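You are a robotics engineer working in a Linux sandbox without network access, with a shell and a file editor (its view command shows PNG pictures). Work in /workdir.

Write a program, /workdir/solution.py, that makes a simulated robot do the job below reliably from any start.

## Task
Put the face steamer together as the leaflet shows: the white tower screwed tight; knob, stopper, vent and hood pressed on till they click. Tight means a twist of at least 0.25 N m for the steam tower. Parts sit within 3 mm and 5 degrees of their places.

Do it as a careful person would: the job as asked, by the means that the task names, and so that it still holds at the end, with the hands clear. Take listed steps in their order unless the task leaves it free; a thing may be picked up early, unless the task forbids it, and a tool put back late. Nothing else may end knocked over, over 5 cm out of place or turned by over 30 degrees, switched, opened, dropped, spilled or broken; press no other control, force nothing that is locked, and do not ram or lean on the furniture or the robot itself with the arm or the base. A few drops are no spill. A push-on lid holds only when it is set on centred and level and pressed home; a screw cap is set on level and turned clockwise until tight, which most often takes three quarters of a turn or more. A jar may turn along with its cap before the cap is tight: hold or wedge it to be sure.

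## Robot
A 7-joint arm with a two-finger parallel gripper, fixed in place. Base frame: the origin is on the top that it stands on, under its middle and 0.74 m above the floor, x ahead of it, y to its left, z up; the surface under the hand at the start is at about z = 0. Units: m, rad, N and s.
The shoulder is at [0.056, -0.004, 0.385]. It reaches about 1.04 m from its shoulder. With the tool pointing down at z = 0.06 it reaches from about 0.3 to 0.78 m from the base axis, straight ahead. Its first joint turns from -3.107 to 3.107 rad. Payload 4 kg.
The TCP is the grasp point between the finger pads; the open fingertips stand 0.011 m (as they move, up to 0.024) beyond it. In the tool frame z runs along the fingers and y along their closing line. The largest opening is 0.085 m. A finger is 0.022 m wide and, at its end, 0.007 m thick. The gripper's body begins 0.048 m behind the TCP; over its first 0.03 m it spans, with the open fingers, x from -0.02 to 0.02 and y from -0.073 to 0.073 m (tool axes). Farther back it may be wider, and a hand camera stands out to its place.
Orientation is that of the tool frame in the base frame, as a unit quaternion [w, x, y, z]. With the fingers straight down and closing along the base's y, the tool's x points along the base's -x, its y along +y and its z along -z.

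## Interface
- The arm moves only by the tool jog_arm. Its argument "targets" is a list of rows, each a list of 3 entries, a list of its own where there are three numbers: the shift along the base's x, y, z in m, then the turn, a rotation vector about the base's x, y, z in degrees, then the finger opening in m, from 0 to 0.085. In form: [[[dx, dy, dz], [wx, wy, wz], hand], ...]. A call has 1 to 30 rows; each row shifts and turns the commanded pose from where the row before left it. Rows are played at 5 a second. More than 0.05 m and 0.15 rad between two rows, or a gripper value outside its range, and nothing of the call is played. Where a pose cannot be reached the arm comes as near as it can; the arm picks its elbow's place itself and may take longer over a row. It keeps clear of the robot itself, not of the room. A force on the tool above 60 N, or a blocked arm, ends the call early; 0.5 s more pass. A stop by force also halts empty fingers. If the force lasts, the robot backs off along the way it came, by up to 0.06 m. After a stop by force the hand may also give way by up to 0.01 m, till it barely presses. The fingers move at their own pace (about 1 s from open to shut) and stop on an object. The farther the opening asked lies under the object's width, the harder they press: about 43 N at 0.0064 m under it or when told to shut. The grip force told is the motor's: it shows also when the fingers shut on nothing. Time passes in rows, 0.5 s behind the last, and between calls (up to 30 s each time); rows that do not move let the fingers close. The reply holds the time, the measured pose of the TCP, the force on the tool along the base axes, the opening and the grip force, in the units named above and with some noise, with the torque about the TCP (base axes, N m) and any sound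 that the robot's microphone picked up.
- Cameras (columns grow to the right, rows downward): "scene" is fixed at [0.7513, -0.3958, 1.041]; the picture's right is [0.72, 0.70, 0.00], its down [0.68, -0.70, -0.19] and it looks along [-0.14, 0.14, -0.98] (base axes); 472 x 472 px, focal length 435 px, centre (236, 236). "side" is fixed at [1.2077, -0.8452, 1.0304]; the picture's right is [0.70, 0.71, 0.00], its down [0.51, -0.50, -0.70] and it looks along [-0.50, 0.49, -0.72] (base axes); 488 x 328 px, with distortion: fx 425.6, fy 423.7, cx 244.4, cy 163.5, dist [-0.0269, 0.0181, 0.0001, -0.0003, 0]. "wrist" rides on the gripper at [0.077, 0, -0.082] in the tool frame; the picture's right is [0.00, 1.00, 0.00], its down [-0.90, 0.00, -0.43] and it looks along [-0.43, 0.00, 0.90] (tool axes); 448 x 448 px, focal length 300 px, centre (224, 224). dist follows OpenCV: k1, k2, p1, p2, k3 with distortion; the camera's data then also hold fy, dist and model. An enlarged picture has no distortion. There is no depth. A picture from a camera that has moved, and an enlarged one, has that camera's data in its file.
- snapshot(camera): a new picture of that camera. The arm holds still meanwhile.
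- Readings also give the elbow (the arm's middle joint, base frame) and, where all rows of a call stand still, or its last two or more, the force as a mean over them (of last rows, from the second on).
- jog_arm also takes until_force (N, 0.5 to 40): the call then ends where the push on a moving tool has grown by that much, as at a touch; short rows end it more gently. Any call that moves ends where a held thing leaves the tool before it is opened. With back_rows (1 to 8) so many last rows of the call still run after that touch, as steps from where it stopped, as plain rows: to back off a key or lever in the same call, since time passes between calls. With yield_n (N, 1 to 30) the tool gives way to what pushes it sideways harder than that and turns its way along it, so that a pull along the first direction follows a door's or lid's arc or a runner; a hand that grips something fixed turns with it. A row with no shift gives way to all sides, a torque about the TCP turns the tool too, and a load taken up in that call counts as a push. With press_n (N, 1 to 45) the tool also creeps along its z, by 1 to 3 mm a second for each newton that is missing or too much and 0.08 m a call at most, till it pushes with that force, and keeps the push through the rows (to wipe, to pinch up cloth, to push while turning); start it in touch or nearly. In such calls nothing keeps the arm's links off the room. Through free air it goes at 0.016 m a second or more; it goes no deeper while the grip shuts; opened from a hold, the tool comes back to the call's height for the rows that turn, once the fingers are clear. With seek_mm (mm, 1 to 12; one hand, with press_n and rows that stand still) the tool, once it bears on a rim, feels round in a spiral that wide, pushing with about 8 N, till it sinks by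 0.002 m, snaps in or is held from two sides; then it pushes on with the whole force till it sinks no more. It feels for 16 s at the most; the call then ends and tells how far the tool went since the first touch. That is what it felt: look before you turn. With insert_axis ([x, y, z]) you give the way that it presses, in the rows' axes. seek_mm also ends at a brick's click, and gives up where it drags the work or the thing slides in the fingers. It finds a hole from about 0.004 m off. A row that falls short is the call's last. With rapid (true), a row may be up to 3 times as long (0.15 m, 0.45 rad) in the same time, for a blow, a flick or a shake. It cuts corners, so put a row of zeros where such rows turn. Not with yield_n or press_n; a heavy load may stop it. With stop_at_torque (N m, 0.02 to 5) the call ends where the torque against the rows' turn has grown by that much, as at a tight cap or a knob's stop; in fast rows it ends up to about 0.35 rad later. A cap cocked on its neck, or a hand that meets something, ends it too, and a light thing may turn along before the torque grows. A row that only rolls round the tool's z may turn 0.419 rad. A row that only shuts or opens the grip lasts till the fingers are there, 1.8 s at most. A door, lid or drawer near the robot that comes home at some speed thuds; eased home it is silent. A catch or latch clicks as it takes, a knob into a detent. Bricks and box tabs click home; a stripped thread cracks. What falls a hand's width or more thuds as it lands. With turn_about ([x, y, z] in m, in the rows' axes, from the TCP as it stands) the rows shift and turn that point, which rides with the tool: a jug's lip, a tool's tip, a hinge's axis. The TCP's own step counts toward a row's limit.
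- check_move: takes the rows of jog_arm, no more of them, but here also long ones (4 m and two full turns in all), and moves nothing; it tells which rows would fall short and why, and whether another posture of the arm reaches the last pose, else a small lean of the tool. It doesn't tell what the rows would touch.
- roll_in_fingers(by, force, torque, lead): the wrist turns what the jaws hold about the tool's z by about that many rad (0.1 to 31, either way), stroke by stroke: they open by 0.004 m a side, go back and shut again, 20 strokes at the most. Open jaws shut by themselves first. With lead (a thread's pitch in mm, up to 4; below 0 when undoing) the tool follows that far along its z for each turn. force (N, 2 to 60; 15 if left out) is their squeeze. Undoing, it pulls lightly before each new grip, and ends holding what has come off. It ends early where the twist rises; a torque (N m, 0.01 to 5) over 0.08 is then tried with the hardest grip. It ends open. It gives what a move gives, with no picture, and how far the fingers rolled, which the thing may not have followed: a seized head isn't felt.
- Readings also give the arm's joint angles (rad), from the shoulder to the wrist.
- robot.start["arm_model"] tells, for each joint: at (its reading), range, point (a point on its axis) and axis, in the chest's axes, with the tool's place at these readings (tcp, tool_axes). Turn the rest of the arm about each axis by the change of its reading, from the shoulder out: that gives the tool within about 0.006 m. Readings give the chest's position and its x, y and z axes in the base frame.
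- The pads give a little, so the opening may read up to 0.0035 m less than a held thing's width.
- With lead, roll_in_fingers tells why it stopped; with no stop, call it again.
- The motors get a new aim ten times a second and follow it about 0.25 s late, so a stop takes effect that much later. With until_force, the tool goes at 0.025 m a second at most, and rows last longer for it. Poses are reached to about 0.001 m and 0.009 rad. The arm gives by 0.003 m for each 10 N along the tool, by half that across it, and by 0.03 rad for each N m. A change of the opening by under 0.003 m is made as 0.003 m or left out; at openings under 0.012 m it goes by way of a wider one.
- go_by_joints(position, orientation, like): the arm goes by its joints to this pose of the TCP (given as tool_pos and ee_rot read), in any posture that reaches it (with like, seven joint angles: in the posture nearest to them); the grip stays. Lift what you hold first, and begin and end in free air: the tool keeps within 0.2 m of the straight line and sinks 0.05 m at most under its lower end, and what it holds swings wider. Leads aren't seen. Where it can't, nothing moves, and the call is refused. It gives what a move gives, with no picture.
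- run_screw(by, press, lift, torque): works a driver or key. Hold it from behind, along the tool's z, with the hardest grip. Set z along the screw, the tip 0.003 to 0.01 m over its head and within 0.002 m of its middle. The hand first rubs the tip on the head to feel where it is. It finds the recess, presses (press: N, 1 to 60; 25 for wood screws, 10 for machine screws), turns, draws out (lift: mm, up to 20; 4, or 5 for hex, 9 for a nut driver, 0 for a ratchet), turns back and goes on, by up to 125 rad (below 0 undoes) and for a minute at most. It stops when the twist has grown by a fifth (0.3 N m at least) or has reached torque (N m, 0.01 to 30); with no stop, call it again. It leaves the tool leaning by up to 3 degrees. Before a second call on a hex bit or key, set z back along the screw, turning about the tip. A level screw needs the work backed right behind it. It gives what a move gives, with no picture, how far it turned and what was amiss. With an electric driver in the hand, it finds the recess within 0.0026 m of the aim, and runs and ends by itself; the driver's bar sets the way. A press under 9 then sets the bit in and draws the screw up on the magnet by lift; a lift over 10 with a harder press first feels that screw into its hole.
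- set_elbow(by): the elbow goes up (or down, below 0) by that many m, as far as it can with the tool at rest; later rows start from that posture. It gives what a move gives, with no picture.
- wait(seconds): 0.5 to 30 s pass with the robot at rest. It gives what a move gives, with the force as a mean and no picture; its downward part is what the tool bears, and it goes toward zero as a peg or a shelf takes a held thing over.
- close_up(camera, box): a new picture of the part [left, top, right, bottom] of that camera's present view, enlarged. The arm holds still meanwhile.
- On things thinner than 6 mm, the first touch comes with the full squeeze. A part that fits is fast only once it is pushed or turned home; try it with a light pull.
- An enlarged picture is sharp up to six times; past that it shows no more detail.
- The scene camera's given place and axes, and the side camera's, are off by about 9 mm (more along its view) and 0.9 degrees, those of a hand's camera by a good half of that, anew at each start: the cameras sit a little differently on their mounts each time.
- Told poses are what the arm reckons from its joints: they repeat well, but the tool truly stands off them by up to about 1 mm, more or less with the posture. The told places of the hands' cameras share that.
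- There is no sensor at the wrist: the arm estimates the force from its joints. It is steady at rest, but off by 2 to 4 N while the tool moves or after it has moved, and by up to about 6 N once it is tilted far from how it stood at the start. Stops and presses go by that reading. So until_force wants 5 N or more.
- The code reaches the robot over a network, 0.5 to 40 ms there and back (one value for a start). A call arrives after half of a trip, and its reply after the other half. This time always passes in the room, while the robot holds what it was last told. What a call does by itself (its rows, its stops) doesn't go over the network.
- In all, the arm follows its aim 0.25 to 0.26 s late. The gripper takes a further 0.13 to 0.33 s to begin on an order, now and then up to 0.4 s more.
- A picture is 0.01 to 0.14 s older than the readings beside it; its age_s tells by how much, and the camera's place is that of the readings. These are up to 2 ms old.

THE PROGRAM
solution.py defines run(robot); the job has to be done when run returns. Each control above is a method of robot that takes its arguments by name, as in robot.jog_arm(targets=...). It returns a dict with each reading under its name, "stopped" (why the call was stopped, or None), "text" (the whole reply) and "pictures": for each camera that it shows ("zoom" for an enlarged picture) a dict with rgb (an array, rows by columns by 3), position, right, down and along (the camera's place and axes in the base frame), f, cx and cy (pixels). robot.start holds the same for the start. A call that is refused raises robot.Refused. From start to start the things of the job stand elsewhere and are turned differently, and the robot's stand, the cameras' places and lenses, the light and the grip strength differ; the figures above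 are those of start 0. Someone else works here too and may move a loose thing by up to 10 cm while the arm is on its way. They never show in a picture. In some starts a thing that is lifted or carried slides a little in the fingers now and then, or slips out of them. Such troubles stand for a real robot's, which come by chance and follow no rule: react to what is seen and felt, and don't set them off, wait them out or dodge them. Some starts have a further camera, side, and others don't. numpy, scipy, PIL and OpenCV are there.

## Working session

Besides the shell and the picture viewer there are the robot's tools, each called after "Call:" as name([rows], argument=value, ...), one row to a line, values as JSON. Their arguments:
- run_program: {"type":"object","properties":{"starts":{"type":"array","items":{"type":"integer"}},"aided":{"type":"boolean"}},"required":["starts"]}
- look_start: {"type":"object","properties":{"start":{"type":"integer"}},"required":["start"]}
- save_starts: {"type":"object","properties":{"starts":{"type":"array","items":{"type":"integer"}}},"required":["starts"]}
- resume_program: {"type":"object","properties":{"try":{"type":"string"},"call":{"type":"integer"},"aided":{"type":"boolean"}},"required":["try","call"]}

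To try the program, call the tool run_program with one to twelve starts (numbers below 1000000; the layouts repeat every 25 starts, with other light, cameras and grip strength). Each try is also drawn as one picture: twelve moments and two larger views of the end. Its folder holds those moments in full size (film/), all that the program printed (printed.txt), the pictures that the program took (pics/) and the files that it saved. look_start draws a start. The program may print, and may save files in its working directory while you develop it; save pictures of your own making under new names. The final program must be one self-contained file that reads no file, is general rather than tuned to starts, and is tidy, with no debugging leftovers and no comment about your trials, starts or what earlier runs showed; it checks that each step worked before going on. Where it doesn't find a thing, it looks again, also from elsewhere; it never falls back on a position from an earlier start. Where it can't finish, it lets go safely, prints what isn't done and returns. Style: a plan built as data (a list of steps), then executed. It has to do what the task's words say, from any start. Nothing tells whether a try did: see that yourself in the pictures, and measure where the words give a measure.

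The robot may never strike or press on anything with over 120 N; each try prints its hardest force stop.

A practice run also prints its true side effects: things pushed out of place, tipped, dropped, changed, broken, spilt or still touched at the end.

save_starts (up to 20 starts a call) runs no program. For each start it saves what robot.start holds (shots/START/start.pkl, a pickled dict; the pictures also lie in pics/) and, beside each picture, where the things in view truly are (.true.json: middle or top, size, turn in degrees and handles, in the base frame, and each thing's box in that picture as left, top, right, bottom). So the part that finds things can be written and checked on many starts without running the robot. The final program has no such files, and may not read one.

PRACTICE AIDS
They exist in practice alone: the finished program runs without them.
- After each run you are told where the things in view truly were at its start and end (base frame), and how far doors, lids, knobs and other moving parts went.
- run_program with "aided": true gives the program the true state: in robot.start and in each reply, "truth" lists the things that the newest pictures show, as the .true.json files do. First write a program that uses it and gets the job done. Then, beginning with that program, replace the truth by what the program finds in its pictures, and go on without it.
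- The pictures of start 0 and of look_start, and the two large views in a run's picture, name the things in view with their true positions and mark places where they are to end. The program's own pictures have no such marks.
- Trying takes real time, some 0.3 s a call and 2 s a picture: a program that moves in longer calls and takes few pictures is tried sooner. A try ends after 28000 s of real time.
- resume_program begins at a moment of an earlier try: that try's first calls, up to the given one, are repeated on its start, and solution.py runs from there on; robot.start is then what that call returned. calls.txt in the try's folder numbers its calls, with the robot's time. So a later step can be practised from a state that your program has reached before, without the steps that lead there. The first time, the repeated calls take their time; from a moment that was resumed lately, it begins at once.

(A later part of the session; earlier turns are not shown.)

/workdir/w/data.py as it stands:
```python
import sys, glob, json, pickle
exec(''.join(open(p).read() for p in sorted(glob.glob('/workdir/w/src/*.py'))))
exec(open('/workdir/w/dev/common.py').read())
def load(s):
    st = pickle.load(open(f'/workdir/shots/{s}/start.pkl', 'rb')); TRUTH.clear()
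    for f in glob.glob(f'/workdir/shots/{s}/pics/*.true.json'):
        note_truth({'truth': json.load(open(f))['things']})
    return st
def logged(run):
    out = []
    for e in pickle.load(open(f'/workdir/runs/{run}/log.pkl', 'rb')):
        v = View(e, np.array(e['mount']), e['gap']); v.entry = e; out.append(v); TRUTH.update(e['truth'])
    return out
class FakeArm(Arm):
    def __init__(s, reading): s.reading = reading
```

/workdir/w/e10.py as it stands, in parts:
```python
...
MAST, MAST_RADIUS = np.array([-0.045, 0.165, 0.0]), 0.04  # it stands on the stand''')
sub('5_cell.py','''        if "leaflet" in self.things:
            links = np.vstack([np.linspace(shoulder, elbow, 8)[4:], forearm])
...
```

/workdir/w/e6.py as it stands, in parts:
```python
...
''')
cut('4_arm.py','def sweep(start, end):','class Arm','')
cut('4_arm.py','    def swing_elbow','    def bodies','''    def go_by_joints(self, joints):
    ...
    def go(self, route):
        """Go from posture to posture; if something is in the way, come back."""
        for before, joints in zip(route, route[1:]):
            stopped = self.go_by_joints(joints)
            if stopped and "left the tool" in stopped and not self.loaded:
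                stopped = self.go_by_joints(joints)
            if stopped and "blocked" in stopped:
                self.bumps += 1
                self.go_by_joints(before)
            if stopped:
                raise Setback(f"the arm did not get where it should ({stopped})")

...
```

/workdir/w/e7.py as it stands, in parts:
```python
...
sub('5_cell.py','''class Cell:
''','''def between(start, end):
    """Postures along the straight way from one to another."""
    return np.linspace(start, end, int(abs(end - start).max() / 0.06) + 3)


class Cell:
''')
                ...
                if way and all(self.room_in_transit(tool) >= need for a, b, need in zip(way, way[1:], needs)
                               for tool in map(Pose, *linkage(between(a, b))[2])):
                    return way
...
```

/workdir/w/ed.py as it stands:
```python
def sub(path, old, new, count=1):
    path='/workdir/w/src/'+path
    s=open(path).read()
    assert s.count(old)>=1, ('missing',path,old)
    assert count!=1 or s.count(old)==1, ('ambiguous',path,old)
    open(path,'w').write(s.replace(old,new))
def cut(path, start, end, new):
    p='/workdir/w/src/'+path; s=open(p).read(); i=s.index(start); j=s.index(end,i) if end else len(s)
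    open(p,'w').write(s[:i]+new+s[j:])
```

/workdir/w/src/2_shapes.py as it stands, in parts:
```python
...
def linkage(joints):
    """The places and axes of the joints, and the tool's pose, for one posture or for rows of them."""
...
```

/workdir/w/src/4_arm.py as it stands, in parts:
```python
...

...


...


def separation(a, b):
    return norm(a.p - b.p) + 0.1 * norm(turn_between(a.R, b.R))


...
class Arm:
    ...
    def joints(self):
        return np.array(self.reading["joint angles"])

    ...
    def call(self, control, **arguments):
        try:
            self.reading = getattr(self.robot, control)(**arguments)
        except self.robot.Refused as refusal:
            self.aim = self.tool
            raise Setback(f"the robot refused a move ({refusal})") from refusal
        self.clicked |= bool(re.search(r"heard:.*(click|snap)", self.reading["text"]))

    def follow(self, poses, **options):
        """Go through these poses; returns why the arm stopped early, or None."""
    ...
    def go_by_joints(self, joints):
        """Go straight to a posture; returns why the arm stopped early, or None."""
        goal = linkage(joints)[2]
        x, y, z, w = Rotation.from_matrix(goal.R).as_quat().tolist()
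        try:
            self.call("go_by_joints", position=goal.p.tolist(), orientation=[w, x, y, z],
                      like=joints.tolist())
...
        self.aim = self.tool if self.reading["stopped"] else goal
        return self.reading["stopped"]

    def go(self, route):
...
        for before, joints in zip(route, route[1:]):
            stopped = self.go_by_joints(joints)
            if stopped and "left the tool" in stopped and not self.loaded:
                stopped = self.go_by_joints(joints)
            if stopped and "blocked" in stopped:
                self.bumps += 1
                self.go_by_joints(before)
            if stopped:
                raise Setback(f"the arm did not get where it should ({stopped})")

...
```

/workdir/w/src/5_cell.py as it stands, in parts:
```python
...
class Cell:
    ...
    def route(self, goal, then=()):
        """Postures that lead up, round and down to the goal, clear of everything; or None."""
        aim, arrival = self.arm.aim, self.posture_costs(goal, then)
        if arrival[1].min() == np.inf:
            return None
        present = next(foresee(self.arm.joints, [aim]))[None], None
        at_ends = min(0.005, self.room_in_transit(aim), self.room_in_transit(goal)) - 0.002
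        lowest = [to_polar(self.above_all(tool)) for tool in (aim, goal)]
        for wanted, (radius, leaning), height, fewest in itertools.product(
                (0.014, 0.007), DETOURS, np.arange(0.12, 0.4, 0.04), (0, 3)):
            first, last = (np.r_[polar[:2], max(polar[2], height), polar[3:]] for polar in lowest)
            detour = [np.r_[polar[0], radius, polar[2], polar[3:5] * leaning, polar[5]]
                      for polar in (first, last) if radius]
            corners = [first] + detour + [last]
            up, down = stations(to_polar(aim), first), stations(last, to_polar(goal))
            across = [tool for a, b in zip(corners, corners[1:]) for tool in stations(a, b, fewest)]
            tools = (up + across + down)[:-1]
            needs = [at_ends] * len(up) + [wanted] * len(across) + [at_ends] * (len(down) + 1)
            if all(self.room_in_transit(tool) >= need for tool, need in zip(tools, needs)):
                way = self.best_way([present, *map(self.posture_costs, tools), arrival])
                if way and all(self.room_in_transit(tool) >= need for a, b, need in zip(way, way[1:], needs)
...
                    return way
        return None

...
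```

```bash
cd /workdir/w; cat > /tmp/e1.py <<'E'
from ed import sub, cut
sub('5_cell.py','''def between(start, end):
    """Postures along the straight way from one to another."""
    return np.linspace(start, end, int(abs(end - start).max() / 0.06) + 3)


''','')
sub('4_arm.py','''def separation(a, b):''','''def between(start, end, step=0.06):
    """Postures along the straight way from one to another, with both of them."""
    return np.linspace(start, end, int(abs(end - start).max() / step) + 2)


def tool_path(start, end):
    """The poses through which the tool passes from one posture to another."""
    return list(map(Pose, *linkage(between(start, end))[2]))


def separation(a, b):''')
sub('4_arm.py','''        self.call("go_by_joints", position=goal.p.tolist(), orientation=[w, x, y, z],
                  like=joints.tolist())
''','''        try:
            self.call("go_by_joints", position=goal.p.tolist(), orientation=[w, x, y, z],
                      like=joints.tolist())
        except Setback:
            return self.follow(tool_path(self.joints, joints)[1:])
''')
sub('4_arm.py','''        """Go from posture to posture; if something is in the way, come back."""
''','''        """Go from posture to posture in short hops; if something is in the way, come back."""
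        stride = 1.2 if self.loaded else 2.0
        route = route[:1] + [joints for a, b in zip(route, route[1:]) for joints in between(a, b, stride)[1:]]
''')
sub('5_cell.py','''for tool in map(Pose, *linkage(between(a, b))[2])):''','''for tool in tool_path(a, b)):''')
E
PYTHONPATH=. python3 /tmp/e1.py; cd ..; python3 w/build.py w/dev/common.py w/dev/watch.py; N=14 python3 w/rep.py 034 4 14 19 | cut -c1-260; sed -n 1,150p w/src/2_shapes.py
```

```text
== 034_start4 survey[98] knob[144] filt[187] seal[249] put Mz0.60 towe[382] cup[414] wick[443] tank[473] stop[516] vent[556] hood[599]
   [52] confirm knob False [0.83 0.47] err[1 0 0] tilt0/0
   [84] confirm cup False [0.63 0.43] err[0 0 0] tilt0/0
   [133] seat [0.81 0.43] err[ 0 -2] tilt0/0
   [209] hold seal [0.62 0.67] 0.76 slid [-2.3 0. 2.6] [ 0. -1.5 0. ] err[-1 0 -3] tilt2/0 foot 104.2 [0.107, 0.115] 0.0079 51.0
   [214] hold seal [0.69 0.65] 0.76 slid [ 1.6 -0. -1.8] [0. 0.3 0. ] err[-1 -1 -2] tilt0/1 foot 70.1 [0.071, 0.081] 0.0079 50.3
   [223] on seat seal [0.65 0.36] z 67.1 tilt 5.5 true [0.062, 0.081] 9
   [248] seat [0.62 0.58] err[ 1 -2] tilt0/0
   [251] PICK tower cost 2.66 lean 72 tool 18 [ 0.452 -0.375 0.036] [-9.5 0. 43.7] 0.0716
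   [259] sight tower [0.26 0.98] err[ 1 -1 0] tilt90/91 gap 0.0716 0.0
   [271] hold tower [0.46 0.99] 0.58 slid [0.2 0. 1.2] [ 0. -0.2 -0. ] err[ 1 -1 -1] tilt0/1 foot 106.5 [0.108, 0.182] 0.0528 39.5
   [408] hold cup [0.6 0.68] 0.69 slid [ 4.3 0. -1.2] [ 0. 5.4 -0. ] err[ 3 -1 0] tilt6/0 foot 111.8 [0.112, 0.142] 0.0389 38.2
   [414] on seat cup [0.63 0.09] z 109.0 tilt 4.7 true [0.112, 0.142] 0
   [425] sight wick [0.38 0.57] err[1 0 0] tilt0/0 gap 0.0211 4.0
   [443] on seat wick [0.69 0.65] z 116.4 tilt 5.2 true [0.116, 0.152] 0
   ... 18
== 034_start14 survey[71] knob[111] filt[154] seal[222] put Mz1.09 towe[363] cup[394] wick[422] tank[450] stop[492] vent[533] hood[577]
   [45] confirm tank False [0.6 0.45] err[ 2 -2 0] tilt0/0
   [54] confirm seal False [0.74 0.47] err[ 3 -2 0] tilt0/0
   [158] BACK OFF things have been moved
   [170] sight seal [0.39 0.63] err[-1 0 0] tilt0/0 gap 0.0086 42.5
   [247] hold tower [0.51 1. ] 0.69 slid [-0.5 -0. 0.7] [ 0. -0.7 -0. ] err[ 1 0 -1] tilt1/1 foot 106.2 [0.106, 0.182] 0.0526 32.8
   [504] sight vent [0.26 0.84] err[-1 0 0] tilt0/0 gap 0.0507 42.2
   [515] hold vent [0.58 0.9 ] 0.5 slid [ 0.1 0. -0.1] [ 0. -1.9 0. ] err[0 0 0] tilt2/0 foot 123.4 [0.123, 0.158] 0.0507 41.3
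== 034_start19 survey[82] knob[126] filt[170] seal[228] put Mz1.05 towe[368] cup[405] wick[432] tank[460] stop[501] vent[542] hood[584]
   [45] confirm hood False [0.49 1. ] err[1 0 0] tilt0/0
   [104] seek
   [142] hold filter [0.71 0.71] 0.69 slid [-0.4 -0. -0.7] [-0. -0.1 0. ] err[ 0 -1 0] tilt0/0 foot 107.3 [0.107, 0.165] 0.0115 35.7
   [182] sight seal [0.35 0.72] err[-1 0 0] tilt0/0 gap 0.008 55.3
   [230] PICK tower cost 4.14 lean 72 tool 35 [0.194 0.055 0.04 ] [-15.2 0. 43.7] 0.0716
   [238] sight tower [0.2 1. ] err[-1 4 0] tilt90/91 gap 0.072 0.0
   [244] sight tower [0.43 1. ] err[-2 3 0] tilt90/91 gap 0.0525 47.5
   [252] hold tower [0.58 1. ] 0.43 slid [-3.5 -0. 0.7] [ 0. -1. -0.] err[0 1 0] tilt1/1 foot 103.5 [0.102, 0.178] 0.0525 46.3
   [373] sight cup [0.07 1. ] err[-26 52 0] tilt0/0 gap 0.0585 0.1
   [373] BACK OFF it is no longer where it was
   [478] hold stopper [0.62 0.72] 0.66 slid [-0. 0. 0.7] [ 0. -1. 0.] err[-1 0 -1] tilt1/0 foot 166.3 [0.167, 0.187] 0.0285 41.2

# ------------------------------------------------------------------------------------- the things

class SteamerBase:
    """A rounded box with the tank's well, the boiler's neck, the knob's shaft and the fitted parts."""

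    NECK = np.array([-42, 8, 52]) * MM
    SHAFT = np.array([8, -37, 52]) * MM
    WELL = np.array([50, 12, 28]) * MM
    ROUNDING = 0.0063
    MIDDLE = np.array([0, 0, 26.7]) * MM
    CORE = np.array([92.2, 56.2, 25.3]) * MM - ROUNDING
    centre, radius = MIDDLE, 0.108

    def __init__(self):
        self.fittings = {
            "neck": (self.NECK, Lathe([(16.4, 0), (21.2, 0), (21.2, 18.5), (19.7, 20), (17.9, 20),
                                       (16.4, 18.5)])),
            "shaft": (self.SHAFT, Lathe([(0, 0), (11.3, 0), (11.3, 0.9), (10.7, 1.5), (3, 1.5),
                                         (3, 9.5), (2.2, 10.3), (0, 10.3)]))}
        self.hollows = [
            (self.WELL, Lathe([(0, 0), (25.6, 0), (25.6, 22.5), (27.1, 24), (27.1, 27), (0, 27)])),
            (self.NECK - UP * 0.024, Lathe([(0, 0), (16.4, 0), (16.4, 27), (0, 27)]))]
        self.skin = self.MIDDLE + (self.CORE + self.ROUNDING) * box_surface((9, 6, 3))

    @property
    def height(self):
        return self.top_at(self.NECK)

    @property
    def size(self):
        return max(0.11, np.hypot(0.095, self.height - self.MIDDLE[2]))

    def top_at(self, seat):
        """How high the base, with what is fitted to it, stands at a seat."""
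        return max([self.NECK[2]] + [place[2] + fitting.height for place, fitting in self.fittings.values()
                                     if place[0] == seat[0]])

    def distance(self, points):
        distance = box_distance(points, self.MIDDLE, self.CORE) - self.ROUNDING
        for place, hollow in self.hollows:
            distance = np.maximum(distance, -hollow.distance(points - place))
        for place, fitting in self.fittings.values():
            distance = np.minimum(distance, fitting.distance(points - place))
        return distance

    def outline(self, eye, step):
        pieces = []
        for place, fitting in self.fittings.values():
            points, directions = fitting.outline(eye - place, step)
            pieces.append((points + place, directions))
        for radius, height in self.hollows[0][1].rings[:3]:
            points, directions = ring_points(radius, height, step)
            pieces.append((points + self.WELL, directions))
        axes = np.eye(3)
        for i, a, b, sign in itertools.product(range(3), (-1, 1), (-1, 1), (-1, 1)):
            u, v, along = axes[i - 1] * a, axes[i - 2] * b, axes[i] * self.CORE
            middle = self.MIDDLE + (u + v) * self.CORE
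            sight = (eye - middle) * (1 - axes[i])
            sine = min(1, self.ROUNDING / norm(sight))
            normal = unit(sight) * sine + sign * np.cross(axes[i], unit(sight)) * np.sqrt(1 - sine ** 2)
            if normal @ u >= 0 and normal @ v >= 0:
                middle = middle + normal * self.ROUNDING
                pieces.append(line_points(middle - along, middle + along, step))
        return joined(pieces)


class Leaflet:
    """A card on a folded stand. It faces -y, and the wall is behind it."""

    WALL = 0.107
    FOOT = np.array([0, -0.0965, 0])
    FACE = np.array([[0.21, 0, 0], unit(np.array([0, 0.186, 0.265])) * 0.297])
    MARGIN = 0.005
    centre, size, radius, height = UP * 0.133, 0.27, 0.23, 0.265

    def __init__(self):
        self.corners = self.on_face(np.array([(-1, 0), (1, 0), (1, 1), (-1, 1)]))
        self.skin = np.vstack([self.corners, self.corners * [1, -1, 0]])

    def on_face(self, shares):
        """Points on the card, from -1 to 1 across it and from 0 to 1 up it."""
        return self.FOOT + shares @ self.FACE

    def distance(self, points):
        x, y, z = np.moveaxis(points, -1, 0)
        front = (points - self.FOOT) @ unit(np.cross(*self.FACE))
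        card = np.max([np.abs(x) - self.FACE[0, 0], front, z - self.height, self.FOOT[1] - y], 0)
        return np.minimum(card, self.WALL - y) - self.MARGIN

    def outline(self, eye, step):
        return joined([line_points(a, b, step) for a, b in zip(self.corners, np.roll(self.corners, 1, 0))])


SHAPES = {
    "base": SteamerBase(),
    "leaflet": Leaflet(),
    "knob": Lathe([(0, 9), (3.2, 9), (3.2, 0), (12.85, 0), (12.4, 15.5), (8, 16.25), (0, 16.25)],
                  [(6.45, 16.25), (8, 16.25)]),
    "filter": Lathe([(0, 0), (15.3, 0), (16, 0.7), (16, 33.3), (6, 33.3), (6, 56.8), (4.8, 58),
                     (0, 58)], [(16, 29.9)]),
    "seal": Lathe([(21.5, 0.9), (22.4, 0), (26.3, 0), (27.1, 0.8), (27.1, 7.2), (26.3, 8),
                   (22.4, 8), (21.5, 7.1)]),
    "tower": Lathe([(22.3, 0), (26.8, 0), (26.8, 62), (22, 62), (22, 74), (18.2, 74), (17, 72.8),
                    (17, 56), (22.3, 56)], [(26.8, 16.4)]),
    "cup": Lathe([(0, 0), (15.8, 0), (16.4, 0.6), (16.4, 22.2), (20.1, 22.2), (20.1, 29.9),
                  (14.5, 29.9), (13.2, 28.6), (13.2, 4), (0, 4)]),
    "wick": Lathe([(0, 0), (11.4, 0), (12.6, 1.2), (12.6, 34.8), (11.4, 36), (0, 36)]),
    "tank": Lathe([(0, 0), (24, 0), (25.2, 1.2), (25.2, 73.3), (21.6, 80.5), (13.2, 83.3),
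                   (13.2, 92), (10.8, 92), (10.8, 60), (0, 60)]),
    "stopper": Lathe([(0, 0), (9.8, 0), (10.6, 0.8), (10.6, 8.7), (14.8, 8.7), (14.8, 18.3),
                      (13.6, 19.9), (0, 19.9)]),
    "vent": Lathe([(22.4, 0), (29, 0), (29, 3), (25.4, 3), (25.4, 34), (24.4, 35), (0, 35), (0, 32),
                   (22.4, 32)]),
    "hood": Lathe([(26, 0), (29.2, 0), (29.2, 13.8), (53.2, 54), (53.2, 65.1), (52.3, 66),
                   (50.2, 66), (50.2, 53.8), (26, 13.8)]),
}

# How a part is held: its width between the pads, the band of heights that they may bear on, how far
# down the fingertips may go when it is to be fitted, the pads' distance from its axis, and by how
# much the jaws close under its width to hold it and open over its width to let it go.
Hold = namedtuple("Hold", "width low high fitting offset squeeze play")
HOLDS = {name: Hold(*np.array(values) * MM) for name, values in {
    "knob": (25.6, 2.5, 16, 3, 0, 8, 10),
    "filter": (12, 35, 58, 45, 0, 8, 10),
    "seal": (7.9, 2, 8, 3.5, 22.8, 8, 5),
    "tower": (53.6, 2, 62, 32, 0, 8, 12),
    "cup": (40, 14, 30, 23.5, 0, 8, 10),
    "wick": (25, 10, 34, 27.5, 0, 5, 10),
    "tank": (50.4, 2, 73, 48, 0, 8, 10),
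    "stopper": (30, 5, 18, 10.5, 0, 8, 10),
    "vent": (50.6, 7, 33, 10, 0, 8, 12),
    "hood": (4, 55, 66, 55, 51.3, 8, 10),
}.items()}


class Thing:
    """A shape at a pose."""

    def __init__(self, name, pose):
        self.name, self.shape, self.pose = name, SHAPES[name], pose

    @property
    def centre(self):
        return self.pose.out(self.shape.centre)

    @property
    def tilt(self):
        return np.arccos(np.clip(self.pose.R[2, 2], -1, 1))
```

```bash
cd /workdir; export OMP_NUM_THREADS=1; (nohup python3 w/kin.py 1 0 1 2 3 4 5 6 7 8 9 10 11 12 13 14 15 16 17 18 19 > /tmp/m1.txt 2>&1 &); sed -n 1,60p w/src/3b_detect.py
```

```text
# ------------------------------------------------------------------------------------- detection

# Redness and blueness of the paints, and the tilts (degrees) at which things rest, usual one first.
PURPLE, YELLOW, TEAL, BLUE = (0.1, 0.26), (0.08, -0.36), (-0.34, -0.05), (-0.24, 0.16)
WHITE, GREY = (0.0, 0.0), (-0.015, 0.035)
Looks = namedtuple("Looks", "paint tilts")
LOOKS = {
    "base": Looks(WHITE, (0,)),
    "hood": Looks(PURPLE, (0, 66, 180)),
    "tank": Looks(BLUE, (0, 90, 180)),
    "vent": Looks(PURPLE, (0, 97, 180)),
    "tower": Looks(PURPLE, (90, 0, 180)),
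    "seal": Looks(TEAL, (0, 90)),
    "wick": Looks(YELLOW, (0, 90)),
    "knob": Looks(PURPLE, (0, 90, 180)),
    "filter": Looks(GREY, (0, 90, 115)),
    "cup": Looks(GREY, (0, 80, 180)),
    "stopper": Looks(GREY, (0, 64, 90, 180)),
}
TOWER_BAND = 0.0164  # the tower is white above this height
ROUGH = freedom((10, 10, 4), (0, 0, 10))


def like_paint(colours, paint):
    return np.exp(-(norm(colours[..., :2] - paint) / (0.12 + 0.2 * norm(paint))) ** 2)


def colour_match(thing, view, others):
    """How well (0 to 1) the picture shows a thing's paint where the thing would be."""
    skin = thing.shape.skin[::1 + len(thing.shape.skin) // 200]
    points = thing.pose.out(skin)
    seen, _ = view.in_sight(points, thing, others)
    white = (skin[:, 2] > TOWER_BAND) & (thing.name == "tower")
    shares = [like_paint(view.read(view.colours, points[seen & zone]), paint).mean()
              for zone, paint in ((white, WHITE), (~white, LOOKS[thing.name].paint))
              if (seen & zone).any()]
    return min(shares, default=0.0)


def hints(view, name, uncovered, middle, count):
    """The places round a middle, and at its level, where a picture most suggests a thing."""
    shape, paint = SHAPES[name], LOOKS[name].paint
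    sign = like_paint(view.colours, paint).astype(np.float32)
    if paint == WHITE:
        sign *= np.clip(view.colours[..., 2] / 0.25, 0, 1) * (0.5 + view.detail)
    elif paint == GREY:
        sign *= view.detail * np.clip(0.5 - view.colours[..., 2] / 0.4, 0, 1)
    step = shape.radius / 5 + 0.001
    grid = view.at_height(view.middle, middle[2] + shape.centre[2]) + level_grid(0.7, 0.7, step)
    sign = cv2.GaussianBlur(view.read(sign * uncovered, grid), (0, 0), 0.7 * shape.radius / step)
    sign *= np.exp(-(norm(grid - middle) / 0.56) ** 6) * (box_distance(grid, *STAND) > 0.01)
    peaks = (sign >= cv2.dilate(sign, np.ones((7, 7)))) & (sign > max(0.03, 0.25 * sign.max()))
    return list(grid[peaks][np.argsort(-sign[peaks])[:count]] - UP * shape.centre[2])


def resting(name, place, tilt, heading):
    """A thing that rests on this place, with its middle right over it."""
    shape, R = SHAPES[name], about_z(heading) @ about_y(tilt)
```

Call:
run_program(starts=[6,7,10,11,15,16], aided=true)

```text
start 6: the program ran to its end; ended at 838 s after 590 calls; force stops 0; side effects: none; picture: runs/037_start6/film.png
truly, at the start (base frame, m): steamer base middle [0.614, -0.312, 0.036], turned -166.0 degrees; scale filter middle [0.329, -0.192, 0.029], turned -75.0 degrees; teal boiler seal middle [0.231, -0.441, 0.004], turned 33.0 degrees; aroma cup middle [0.317, -0.113, 0.015], turned 126.0 degrees; lemon scent wick middle [0.43, -0.391, 0.018], turned 52.0 degrees; blue water tank middle [0.411, -0.255, 0.046], turned -12.0 degrees; timer knob middle [0.462, -0.119, 0.008], turned 153.0 degrees; steam tower middle [0.243, -0.252, 0.027], turned 76.0 degrees; purple steam vent middle [0.668, -0.13, 0.018], turned -158.0 degrees; steam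 hood middle [0.871, -0.221, 0.033], turned -142.0 degrees; tank stopper middle [0.554, -0.131, 0.01], turned 9.0 degrees; steamer leaflet middle [0.642, 0.104, 0.133], turned -1.0 degrees
truly, at the end (base frame, m): steamer base middle [0.615, -0.311, 0.036], turned -166.0 degrees; scale filter middle [0.657, -0.309, 0.058], turned -60.0 degrees; teal boiler seal middle [0.658, -0.308, 0.056], turned 79.0 degrees; aroma cup middle [0.657, -0.308, 0.127], turned 127.0 degrees; lemon scent wick middle [0.657, -0.308, 0.134], turned 82.0 degrees; blue water tank middle [0.569, -0.335, 0.074], turned -12.0 degrees; timer knob middle [0.598, -0.277, 0.062], turned 154.0 degrees; steam tower middle [0.657, -0.308, 0.097], turned -24.0 degrees; purple steam vent middle [0.657, -0.308, 0.139], turned -173.0 degrees; steam hood middle [0.657, -0.308, 0.16], turned -153.0 degrees; tank stopper middle [0.569, -0.335, 0.121], turned -21.0 degrees; steamer leaflet middle [0.642, 0.104, 0.133], turned -1.0 degrees
knob: in place
filter: in place
seal: in place
tower: in place
cup: in place
wick: in place
tank: in place
stopper: in place
vent: in place
hood: in place

start 7: the program ran to its end; ended at 845 s after 617 calls; force stops 0; side effects: none; picture: runs/037_start7/film.png
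truly, at the start (base frame, m): steamer base middle [0.643, 0.17, 0.036], turned -99.0 degrees; scale filter middle [0.515, 0.408, 0.029], turned -161.0 degrees; teal boiler seal middle [0.495, 0.289, 0.004], turned -80.0 degrees; aroma cup middle [0.157, 0.121, 0.015], turned 66.0 degrees; lemon scent wick middle [0.306, 0.251, 0.018], turned -124.0 degrees; blue water tank middle [0.726, 0.347, 0.046], turned 13.0 degrees; timer knob middle [0.776, 0.039, 0.008], turned 25.0 degrees; steam tower middle [0.385, 0.129, 0.027], turned -99.0 degrees; purple steam vent middle [0.62, 0.343, 0.018], turned 109.0 degrees; steam hood middle [0.871, 0.387, 0.033], turned -106.0 degrees; tank stopper middle [0.616, 0.435, 0.01], turned 130.0 degrees
truly, at the end (base frame, m): steamer base middle [0.644, 0.17, 0.036], turned -99.0 degrees; scale filter middle [0.658, 0.211, 0.058], turned 169.0 degrees; teal boiler seal middle [0.659, 0.21, 0.056], turned -95.0 degrees; aroma cup middle [0.659, 0.21, 0.127], turned 141.0 degrees; lemon scent wick middle [0.659, 0.211, 0.134], turned -154.0 degrees; blue water tank middle [0.648, 0.119, 0.074], turned 13.0 degrees; timer knob middle [0.606, 0.168, 0.062], turned 40.0 degrees; steam tower middle [0.658, 0.21, 0.097], turned 8.0 degrees; purple steam vent middle [0.658, 0.21, 0.139], turned 94.0 degrees; steam hood middle [0.658, 0.21, 0.16], turned -111.0 degrees; tank stopper middle [0.648, 0.119, 0.121], turned 100.0 degrees; steamer leaflet middle [0.667, 0.59, 0.133], turned 6.0 degrees
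knob: in place
filter: in place
seal: in place
tower: in place
cup: in place
wick: in place
tank: in place
stopper: in place
vent: in place
hood: in place

start 10: the program ran to its end; ended at 789 s after 579 calls; force stops 0; side effects: none; picture: runs/037_start10/film.png
truly, at the start (base frame, m): steamer base middle [0.329, -0.062, 0.036], turned 74.0 degrees; scale filter middle [0.265, -0.387, 0.029], turned 7.0 degrees; teal boiler seal middle [0.263, -0.287, 0.004], turned 131.0 degrees; aroma cup middle [0.417, -0.212, 0.015], turned 42.0 degrees; lemon scent wick middle [0.453, -0.279, 0.018], turned 127.0 degrees; blue water tank middle [0.64, -0.178, 0.046], turned 79.0 degrees; timer knob middle [0.488, -0.085, 0.008], turned -55.0 degrees; steam tower middle [0.487, -0.4, 0.027], turned -41.0 degrees; purple steam vent middle [0.586, -0.389, 0.018], turned -167.0 degrees; steam hood middle [0.645, -0.061, 0.033], turned -82.0 degrees; tank stopper middle [0.807, -0.257, 0.01], turned -34.0 degrees; steamer leaflet middle [0.645, 0.112, 0.133], turned 0.0 degrees
truly, at the end (base frame, m): steamer base middle [0.327, -0.062, 0.036], turned 73.0 degrees; scale filter middle [0.307, -0.099, 0.057], turned 50.0 degrees; teal boiler seal middle [0.307, -0.099, 0.056], turned 177.0 degrees; aroma cup middle [0.307, -0.1, 0.127], turned 57.0 degrees; lemon scent wick middle [0.307, -0.099, 0.134], turned 144.0 degrees; blue water tank middle [0.331, -0.011, 0.074], turned 108.0 degrees; timer knob middle [0.365, -0.065, 0.062], turned -56.0 degrees; steam tower middle [0.307, -0.1, 0.097], turned 172.0 degrees; purple steam vent middle [0.307, -0.1, 0.139], turned -152.0 degrees; steam hood middle [0.307, -0.1, 0.16], turned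 -128.0 degrees; tank stopper middle [0.331, -0.011, 0.121], turned 56.0 degrees; steamer leaflet middle [0.645, 0.112, 0.133], turned 0.0 degrees
knob: in place
filter: in place
seal: in place
tower: in place
cup: in place
wick: in place
tank: in place
stopper: in place
vent: in place
hood: in place

start 11: the program ran to its end; ended at 206 s after 116 calls; force stops 0; side effects: none; picture: runs/037_start11/film.png
truly, at the start (base frame, m): steamer base middle [0.461, 0.232, 0.036], turned -171.0 degrees; scale filter middle [0.479, 0.382, 0.029], turned 17.0 degrees; teal boiler seal middle [0.299, 0.288, 0.004], turned -157.0 degrees; aroma cup middle [0.384, 0.39, 0.015], turned -127.0 degrees; lemon scent wick middle [0.238, 0.21, 0.018], turned 111.0 degrees; blue water tank middle [0.688, 0.13, 0.046], turned -56.0 degrees; timer knob middle [0.631, 0.205, 0.008], turned 57.0 degrees; steam tower middle [0.651, 0.377, 0.027], turned 48.0 degrees; purple steam vent middle [0.459, 0.066, 0.018], turned 127.0 degrees; steam hood middle [0.933, 0.295, 0.033], turned -115.0 degrees; tank stopper middle [0.828, -0.033, 0.01], turned -7.0 degrees
truly, at the end (base frame, m): steamer base middle [0.461, 0.232, 0.036], turned -171.0 degrees; scale filter middle [0.479, 0.382, 0.029], turned 17.0 degrees; teal boiler seal middle [0.299, 0.288, 0.004], turned -157.0 degrees; aroma cup middle [0.384, 0.39, 0.015], turned -127.0 degrees; lemon scent wick middle [0.238, 0.21, 0.018], turned 111.0 degrees; blue water tank middle [0.688, 0.13, 0.046], turned -56.0 degrees; timer knob middle [0.631, 0.205, 0.008], turned 57.0 degrees; steam tower middle [0.651, 0.377, 0.027], turned 48.0 degrees; purple steam vent middle [0.459, 0.066, 0.018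], turned 127.0 degrees; steam hood middle [0.933, 0.295, 0.033], turned -115.0 degrees; tank stopper middle [0.828, -0.033, 0.01], turned -7.0 degrees; steamer leaflet middle [0.683, 0.544, 0.133], turned 2.0 degrees
Stopped: the hand's camera can't be calibrated. Not fitted: knob, filter, seal, tower, cup, wick, tank, stopper, vent, hood.

start 15: the program ran to its end; ended at 776 s after 571 calls; force stops 0; side effects: none; picture: runs/037_start15/film.png
truly, at the start (base frame, m): steamer base middle [0.48, -0.149, 0.036], turned 174.0 degrees; scale filter middle [0.332, -0.179, 0.029], turned -45.0 degrees; teal boiler seal middle [0.21, -0.423, 0.004], turned 65.0 degrees; aroma cup middle [0.537, -0.284, 0.015], turned 16.0 degrees; lemon scent wick middle [0.323, -0.104, 0.018], turned 42.0 degrees; blue water tank middle [0.612, -0.304, 0.046], turned -77.0 degrees; timer knob middle [0.428, -0.264, 0.008], turned -115.0 degrees; steam tower middle [0.209, -0.173, 0.027], turned 40.0 degrees; purple steam vent middle [0.704, -0.239, 0.018], turned 142.0 degrees; steam hood middle [0.705, -0.089, 0.033], turned -120.0 degrees; tank stopper middle [0.795, -0.276, 0.01], turned -32.0 degrees
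truly, at the end (base frame, m): steamer base middle [0.481, -0.148, 0.036], turned 174.0 degrees; scale filter middle [0.522, -0.16, 0.058], turned -30.0 degrees; teal boiler seal middle [0.522, -0.161, 0.056], turned 107.0 degrees; aroma cup middle [0.521, -0.161, 0.127], turned 31.0 degrees; lemon scent wick middle [0.521, -0.161, 0.134], turned 42.0 degrees; blue water tank middle [0.43, -0.155, 0.074], turned -77.0 degrees; timer knob middle [0.477, -0.111, 0.062], turned -100.0 degrees; steam tower middle [0.522, -0.161, 0.097], turned 143.0 degrees; purple steam vent middle [0.522, -0.161, 0.139], turned 143.0 degrees; steam hood middle [0.522, -0.161, 0.16], turned -134.0 degrees; tank stopper middle [0.43, -0.155, 0.121], turned -47.0 degrees; steamer leaflet middle [0.645, 0.112, 0.133], turned 0.0 degrees
knob: in place
filter: in place
seal: in place
tower: in place
cup: in place
wick: in place
tank: in place
stopper: in place
vent: in place
hood: in place

start 16: the program ran to its end; ended at 962 s after 718 calls; force stops 0; side effects: none; picture: runs/037_start16/film.png
truly, at the start (base frame, m): steamer base middle [0.463, -0.116, 0.036], turned -126.0 degrees; scale filter middle [0.343, -0.266, 0.029], turned 132.0 degrees; teal boiler seal middle [0.119, -0.254, 0.004], turned 23.0 degrees; aroma cup middle [0.206, -0.32, 0.015], turned 27.0 degrees; lemon scent wick middle [0.385, -0.421, 0.018], turned -107.0 degrees; blue water tank middle [0.616, -0.269, 0.046], turned -18.0 degrees; timer knob middle [0.467, -0.253, 0.008], turned 9.0 degrees; steam tower middle [0.22, -0.212, 0.027], turned 42.0 degrees; purple steam vent middle [0.468, -0.338, 0.018], turned 110.0 degrees; steam hood middle [0.752, -0.085, 0.033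], turned -171.0 degrees; tank stopper middle [0.869, -0.3, 0.01], turned -20.0 degrees; steamer leaflet middle [0.641, 0.108, 0.133], turned 0.0 degrees
truly, at the end (base frame, m): steamer base middle [0.463, -0.116, 0.036], turned -125.0 degrees; scale filter middle [0.494, -0.085, 0.057], turned 160.0 degrees; teal boiler seal middle [0.494, -0.086, 0.056], turned 70.0 degrees; aroma cup middle [0.494, -0.087, 0.127], turned 88.0 degrees; lemon scent wick middle [0.494, -0.086, 0.134], turned -62.0 degrees; blue water tank middle [0.444, -0.163, 0.074], turned -17.0 degrees; timer knob middle [0.428, -0.101, 0.062], turned 55.0 degrees; steam tower middle [0.494, -0.086, 0.097], turned 155.0 degrees; purple steam vent middle [0.494, -0.086, 0.139], turned 140.0 degrees; steam hood middle [0.494, -0.086, 0.16], turned -156.0 degrees; tank stopper middle [0.444, -0.163, 0.121], turned 14.0 degrees; steamer leaflet middle [0.641, 0.108, 0.133], turned 0.0 degrees
knob: in place
filter: things have been moved
filter: in place
seal: in place
tower: in place
cup: in place
wick: in place
tank: in place
stopper: in place
vent: in place
hood: in place
```

```bash
cd /workdir; N=14 python3 w/rep.py 037 6 7 10 15 16 | cut -c1-220; cat runs/037_start11/say.txt | cut -c1-250; ls runs/037_start11; cat /tmp/m1.txt | cut -c1-600
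```

```text
== 037_start6 survey[69] knob[110] filt[153] seal[228] put Mz1.31 towe[379] cup[410] wick[437] tank[465] stop[504] vent[546] hood[589]
   [55] confirm stopper False [0.47 0.7 ] err[-2 -1 0] tilt0/0
   [69] leaflet err[17 7] tilt0/0 [-8. 15. -6.] -1.0
   [99] seat [0.81 0.45] err[-2 0] tilt0/0
   [131] seat [0.8 0.38] err[-2 0] tilt0/0
   [171] hold seal [0.67 0.67] 0.76 slid [-0.4 -0. -0.8] [-0. 0.2 -0. ] err[0 1 0] tilt0/0 foot 107.5 [0.107, 0.115] 0.008 43.4
   [227] seat [0.64 0.54] err[-2 0] tilt0/0
   [230] PICK tower cost 2.22 lean 30 tool 60 [ 0.245 -0.239 0.032] [ 5. 0. 49.8] 0.0716
   [260] hold tower [0.65 0.87] 0.67 slid [ 0.2 -0. -0.2] [0. 2.1 0. ] err[-1 1 -1] tilt2/1 foot 107.0 [0.107, 0.182] 0.0529 34.1
   [283] hold tower [0.55 0.88] 0.69 slid [-0.6 0. 0.8] [-0. 0.9 0. ] err[-1 0 -1] tilt1/0 foot 105.8 [0.107, 0.181] 0.0529 33.8
   [378] seat [0.66 0.9 ] err[-2 1] tilt0/0
   [389] sight cup [0.39 1. ] err[-1 0 0] tilt0/0 gap 0.0585 0.0
   [401] seat [0.72 0.54] err[-2 0] tilt0/0
   [409] seat [0.68 0.85] err[-2 1] tilt0/0
   [428] seat [0.73 0.65] err[-2 0] tilt0/0
   ... 30
== 037_start7 survey[73] knob[113] filt[156] seal[229] put Mz0.51 towe[370] cup[407] wick[437] tank[464] stop[505] vent[545] put hood[616]
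   [172] hold seal [0.67 0.69] 0.69 slid [-0.4 0. -0.5] [0. 0.7 0. ] err[0 0 1] tilt1/0 foot 106.8 [0.106, 0.115] 0.0084 51.6
   [231] PICK tower cost 2.35 lean 45 tool 45 [0.384 0.118 0.034] [ 7.1 0. 48.9] 0.0716
   [237] sight tower [0.37 1. ] err[0 0 0] tilt90/91 gap 0.0716 0.0
   [239] sight tower [0.36 1. ] err[0 0 0] tilt90/91 gap 0.0716 0.1
   [269] sight tower [0.39 0.97] err[-1 1 0] tilt0/0 gap 0.0528 40.0
   [426] hold wick [0.4 0.58] 0.51 slid [-0.9 0. -0. ] [0. 0.3 0. ] err[-1 -1 0] tilt0/0 foot 156.5 [0.157, 0.193] 0.0212 4.4
   [516] sight vent [0.31 0.83] err[-1 1 0] tilt0/0 gap 0.05 40.0
   [547] PICK hood cost 2.41 lean 45 tool 45 [0.834 0.425 0.08 ] [-14.1 51.3 79.7] 0.022
   [559] sight hood [0.37 0.5 ] err[ 1 1 -4] tilt0/5 gap 0.0036 47.2
   [566] hold hood [0.4 0.48] 0.43 slid [ 0.2 0. -0.3] [ 0. -1.3 -0. ] err[ 1 2 -4] tilt1/5 foot 172.7 [0.171, 0.249] 0.0036 46.8
   [588] hold hood [0.6 0.48] 0.69 slid [-0.5 -0. -0.4] [ 0. -0. -0.] err[-1 1 0] tilt0/0 foot 171.9 [0.172, 0.238] 0.004 48.1
   [596] hold hood [0.55 0.36] 0.69 slid [0.6 0. 0.6] [-0. 0. -0.] err[-1 1 0] tilt0/0 foot 128.1 [0.128, 0.195] 0.004 47.9
== 037_start10 survey[78] knob[118] filt[160] seal[218] put Mz0.60 towe[360] cup[387] wick[416] tank[447] stop[489] vent[532] hood[578]
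   [135] hold filter [0.76 0.72] 0.85 slid [1. 0. 0.6] [0. 0.5 0. ] err[ 1 0 -1] tilt0/0 foot 106.4 [0.107, 0.165] 0.0119 28.0
   [218] on seat seal [0. 0.] z 50.6 tilt 0.4 true [0.052, 0.06] 0
   [434] hold tank [0.57 0.89] 0.69 slid [ 1.2 -0. -1.8] [-0. -1.1 0. ] err[2 2 1] tilt1/0 foot 167.9 [0.167, 0.259] 0.0493 41.7
   [467] hold stopper [0.56 0.76] 0.64 slid [-0.4 -0. 1.7] [-0. -1.8 0. ] err[ 0 0 -3] tilt2/0 foot 165.5 [0.167, 0.188] 0.0283 40.4
   [555] hold hood [0.65 0.43] 0.75 slid [-0.6 0. -1.3] [ 0. -0.4 -0. ] err[0 0 1] tilt0/0 foot 128.9 [0.128, 0.195] 0.0038 39.2
== 037_start15 survey[69] knob[113] filt[160] seal[218] put Mz0.80 towe[359] cup[388] wick[417] tank[445] stop[488] vent[528] hood[570]
   [220] PICK tower cost 2.25 lean 60 tool 30 [ 0.218 -0.168 0.035] [-8.7 0. 46.5] 0.0716
   [244] hold tower [0.55 0.99] 0.67 slid [-1.3 -0. 2.3] [ 0. 0.3 -0. ] err[ 0 -2 -3] tilt0/1 foot 104.2 [0.106, 0.181] 0.0528 38.7
   [377] hold cup [0.44 0.91] 0.67 slid [0.7 0. 0.1] [ 0. -0.6 0. ] err[ 1 0 -1] tilt1/0 foot 148.5 [0.149, 0.179] 0.0399 42.2
   [382] hold cup [0.66 0.77] 0.67 slid [-1.4 0. -0.1] [0. 0.1 0. ] err[0 0 0] tilt0/0 foot 111.6 [0.112, 0.142] 0.0399 42.0
   [417] on seat wick [0.57 0.66] z 118.5 tilt 4.9 true [0.116, 0.152] 0
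== 037_start16 survey[196] knob[241] filt[291] seal[358] put Mz0.95 towe[493] cup[525] wick[556] tank[583] stop[627] vent[671] hood[717]
   [22] leaflet err[17 16] tilt0/0 [ 7. 14. -2.] -1.0
   [149] confirm stopper False [0.58 1. ] err[-2 1 0] tilt0/0
   [245] BACK OFF things have been moved
   [360] PICK tower cost 2.40 lean 45 tool 45 [ 0.228 -0.201 0.034] [-7.1 0. 48.9] 0.0716
   [380] hold tower [0.55 0.98] 0.63 slid [-0.9 0. 2. ] [ 0. -0.1 -0. ] err[ 1 0 -3] tilt0/1 foot 105.1 [0.107, 0.182] 0.0528 42.6
   [556] on seat wick [0.65 0.65] z 118.0 tilt 5.1 true [0.116, 0.152] 0
   [679] sight hood [0.41 0.5 ] err[-1 0 0] tilt0/0 gap 0.022 0.0
   [691] hold hood [0.64 0.42] 0.72 slid [ 1.2 -0. -0. ] [ 0. 0.5 -0. ] err[-1 0 1] tilt1/0 foot 172.3 [0.171, 0.238] 0.0036 39.4
[9] confirm base True [0.74 1.  ] err[10 -6] tilt0/0
[19] leaflet no truth [-6. -3.  1.] 
[40] visit [0.47 0.23 0.  ] True ['base', 'cup', 'filter', 'hood', 'knob', 'seal', 'stopper', 'tank', 'tower', 'vent', 'wick']
[45] confirm base True [0.76 1.  ] err[-2 10] tilt0/0
[65] visit [0.46 0.23 0.  ] True ['base', 'cup', 'filter', 'hood', 'knob', 'seal', 'stopper', 'tank', 'tower', 'vent', 'wick']
[70] confirm base True [0.77 1.  ] err[-2 11] tilt0/0
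[90] visit [0.46 0.23 0.  ] True ['base', 'cup', 'filter', 'hood', 'knob', 'seal', 'stopper', 'tank', 'tower', 'vent', 'wick']
[95] confirm base True [0.76 1.  ] err[-3 11] tilt0/0
0009_confirm_base.jpg
0045_confirm_base.jpg
0070_confirm_base.jpg
0095_confirm_base.jpg
calls.txt
end.pkl
film
film.png
log.pkl
pics
printed.txt
say.txt
solution.py
trace.txt
0 tuck 1.0 cal 6 calls 519 hops 116 264s lamp 83/73/28 sw 0..72 lim -0.04 cpu 99 knob90:2.4/18 knob90:0.6/0 knob90:0.6/0 knob90:0.6/0 knob90:0.6/0 knob90:0.6/0 knob90:0.6/0 knob90:0.6/0 knob90:0.6/0 knob90:0.6/0 knob90:0.6/0 knob90:0.6/0 filt90:3.7/18 refind refind tw24 wick90:1.9/0 wick90:4.6/30 refind refind hood66:2.9/21 ["knob: it can't be held so that it can be fitted", "knob: it can't be held so that it can be fitted", "knob: it can't be held so that it can be fitted", 'seal: there is no way to take it', 'seal: there is no way to take it', 'seal: there is no way to take it', 'stopper: th
1 tuck 1.0 cal 6 calls 495 hops 126 295s lamp 94/82/36 sw -0..57 lim -0.04 cpu 56 knob180:3.7/60 knob90:0.6/0 knob90:4.0/45 filt90:2.9/18 towe90:2.0/18 tw24 stop90:2.6/15 stop64:1.6/19 vent97:2.0/52 hood66:2.4/24 
2 tuck 1.0 cal 6 calls 466 hops 135 345s lamp -40/46/32 sw -19..59 lim -0.03 cpu 68 knob90:3.0/15 knob90:4.1/45 filt90:3.5/30 refind refind towe180:2.2/72 towe90:3.0/23 tw24 cup180:3.5/60 cup80:3.1/20 stop90:1.8/0 stop64:1.6/19 refind refind ['seal: there is no way to take it', 'seal: there is no way to take it', 'seal: there is no way to take it', 'vent: there is no way to take it', 'vent: there is no way to take it', 'vent: there is no way to take it']
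3 tuck 1.0 cal 6 calls 317 hops 75 174s lamp 2/56/33 sw 0..48 lim -0.11 cpu 63 knob90:0.9/0 knob90:4.3/45 filt90:3.6/30 refind refind tw24 refind refind refind refind stop64:2.2/34 refind refind ['seal: there is no way to take it', 'seal: there is no way to take it', 'seal: there is no way to take it', 'cup: there is no way to take it', 'cup: there is no way to take it', 'cup: there is no way to take it', 'tank: there is no way to take it', 'tank: there is no way to take it', 'tank: there is no way to take it', 'hood: there is no way to take it', 'hood: there is no way to take it', 'hood: ther
4 tuck 1.0 cal 6 calls 392 hops 109 249s lamp -35/58/9 sw -66..48 lim -0.10 cpu 62 knob90:4.4/30 towe180:2.2/72 cup80:0.5/10 cup80:1.9/35 wick90:1.7/15 wick90:3.8/45 stop64:4.1/30 stop64:1.6/19 refind refind ['tower: there is no place to set it down', 'tower: there is no place to set it down', 'tower: there is no place to set it down', 'vent: there is no way to take it', 'vent: there is no way to take it', 'vent: there is no way to take it']
   lamp 696 tower:pick/pick/approach/travel* [-0.38  0.97  0.82  2.18  1.34 -1.11 -0.81] polar [-0.62  0.46  0.12  0.37 -0.42  0.45] sw -37.0
5 tuck 0.0 cal 6 calls 324 hops 83 179s lamp 169/165/23 sw -14..43 lim -0.14 cpu 50 refind refind refind refind tw24 refind refind stop90:1.9/0 stop64:1.7/19 vent97:2.3/37 hood66:1.9/51 ['knob: there is no way to take it', 'knob: there is no way to take it', 'knob: there is no way to take it', 'seal: there is no way to take it', 'seal: there is no way to take it', 'seal: there is no way to take it', 'cup: there is no way to take it', 'cup: there is no way to take it', 'cup: there is no way to take it']
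6 tuck 1.0 cal 6 calls 432 hops 128 330s lamp -18/56/38 sw -19..75 lim -0.04 cpu 36 knob90:3.8/30 filt115:3.3/25 filt90:2.7/60 tw24 cup80:2.0/20 
7 tuck 0.0 cal 6 calls 372 hops 92 218s lamp 144/208/57 sw -29..38 lim -0.04 cpu 31 refind refind towe90:3.1/18 tw24 wick90:3.5/45 tank180:2.0/60 stop90:2.4/15 stop64:1.5/19 ['seal: there is no way to take it', 'seal: there is no way to take it', 'seal: there is no way to take it', 'tank: there is no place to set it down', 'tank: there is no place to set it down', 'tank: there is no place to set it down']
8 tuck -0.0 cal 6 calls 504 hops 107 228s lamp 5/117/19 sw -38..19 lim -0.04 cpu 117 refind refind towe90:1.0/0 towe90:3.3/18 tw24 refind refind tank90:3.8/23 vent97:0.7/7 vent97:0.3/7 vent97:0.3/7 vent97:0.3/7 vent97:0.3/7 vent97:0.3/7 vent97:0.3/7 vent97:0.3/7 vent97:0.3/7 vent97:0.3/7 vent97:0.3/7 vent97:0.3/7 ['knob: there is no way to take it', 'knob: there is no way to take it', 'knob: there is no way to take it', 'cup: there is no way to take it', 'cup: there is no way to take it', 'cup: there is no way to take it', "vent: it can't be held so that it can be fitted", "vent: it can't be h
9 tuck 0.0 cal 6 calls 440 hops 116 262s lamp 69/153/14 sw -20..40 lim -0.07 cpu 57 filt90:3.2/30 filt90:2.6/30 towe180:2.1/72 towe90:1.8/45 tw24 wick90:3.8/30 refind refind vent97:0.8/7 vent97:1.9/67 ['stopper: there is no way to take it', 'stopper: there is no way to take it', 'stopper: there is no way to take it']
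10 tuck 1.0 cal 6 calls 304 hops 76 176s lamp -29/56/29 sw -0..48 lim -0.04 cpu 37 filt90:3.0/18 refind refind tw24 refind refind tank90:2.5/18 refind refind ['seal: there is no way to take it', 'seal: there is no way to take it', 'seal: there is no way to take it', 'cup: there is no way to take it', 'cup: there is no way to take it', 'cup: there is no way to take it', 'hood: there is no way to take it', 'hood: there is no way to take it', 'hood: there is no way to take it']
11 tuck 0.0 cal 6 calls 279 hops 76 189s lamp 178/172/54 sw -38..28 lim -0.03 cpu 57 refind refind refind refind towe90:2.0/18 tw24 wick90:2.9/30 tank90:2.6/23 refind refind vent180:2.6/60 refind refind ['knob: there is no way to take it', 'knob: there is no way to take it', 'knob: there is no way to take it', 'seal: there is no way to take it', 'seal: there is no way to take it', 'seal: there is no way to take it', 'stopper: there is no way to take it', 'stopper: there is no way to take it', 'stopper: there is no way to take it', 'vent: there is no place to set it down', 'vent: there is no pl
12 tuck -0.0 cal 6 calls 655 hops 148 312s lamp 275/214/66 sw -39..20 lim -0.03 cpu 131 knob90:4.0/45 filt115:2.6/25 filt90:3.1/30 towe90:3.2/18 tw24 cup80:2.6/30 cup80:1.6/35 wick90:1.0/0 wick90:0.6/0 wick90:0.6/0 wick90:0.6/0 wick90:0.6/0 wick90:0.6/0 wick90:0.6/0 wick90:0.6/0 wick90:0.6/0 wick90:0.6/0 wick90:0.6/0 wick90:0.6/0 stop90:1.2/18 stop64:1.6/19 vent180:2.7/45 vent97:2.1/67 refind refind ["wick: it can't be held so that it can be fitted", "wick: it can't be held so that it can be fitted", "wick: it can't be held so that it can be fitted", 'hood: there is no way to take it', 'hood: 
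```

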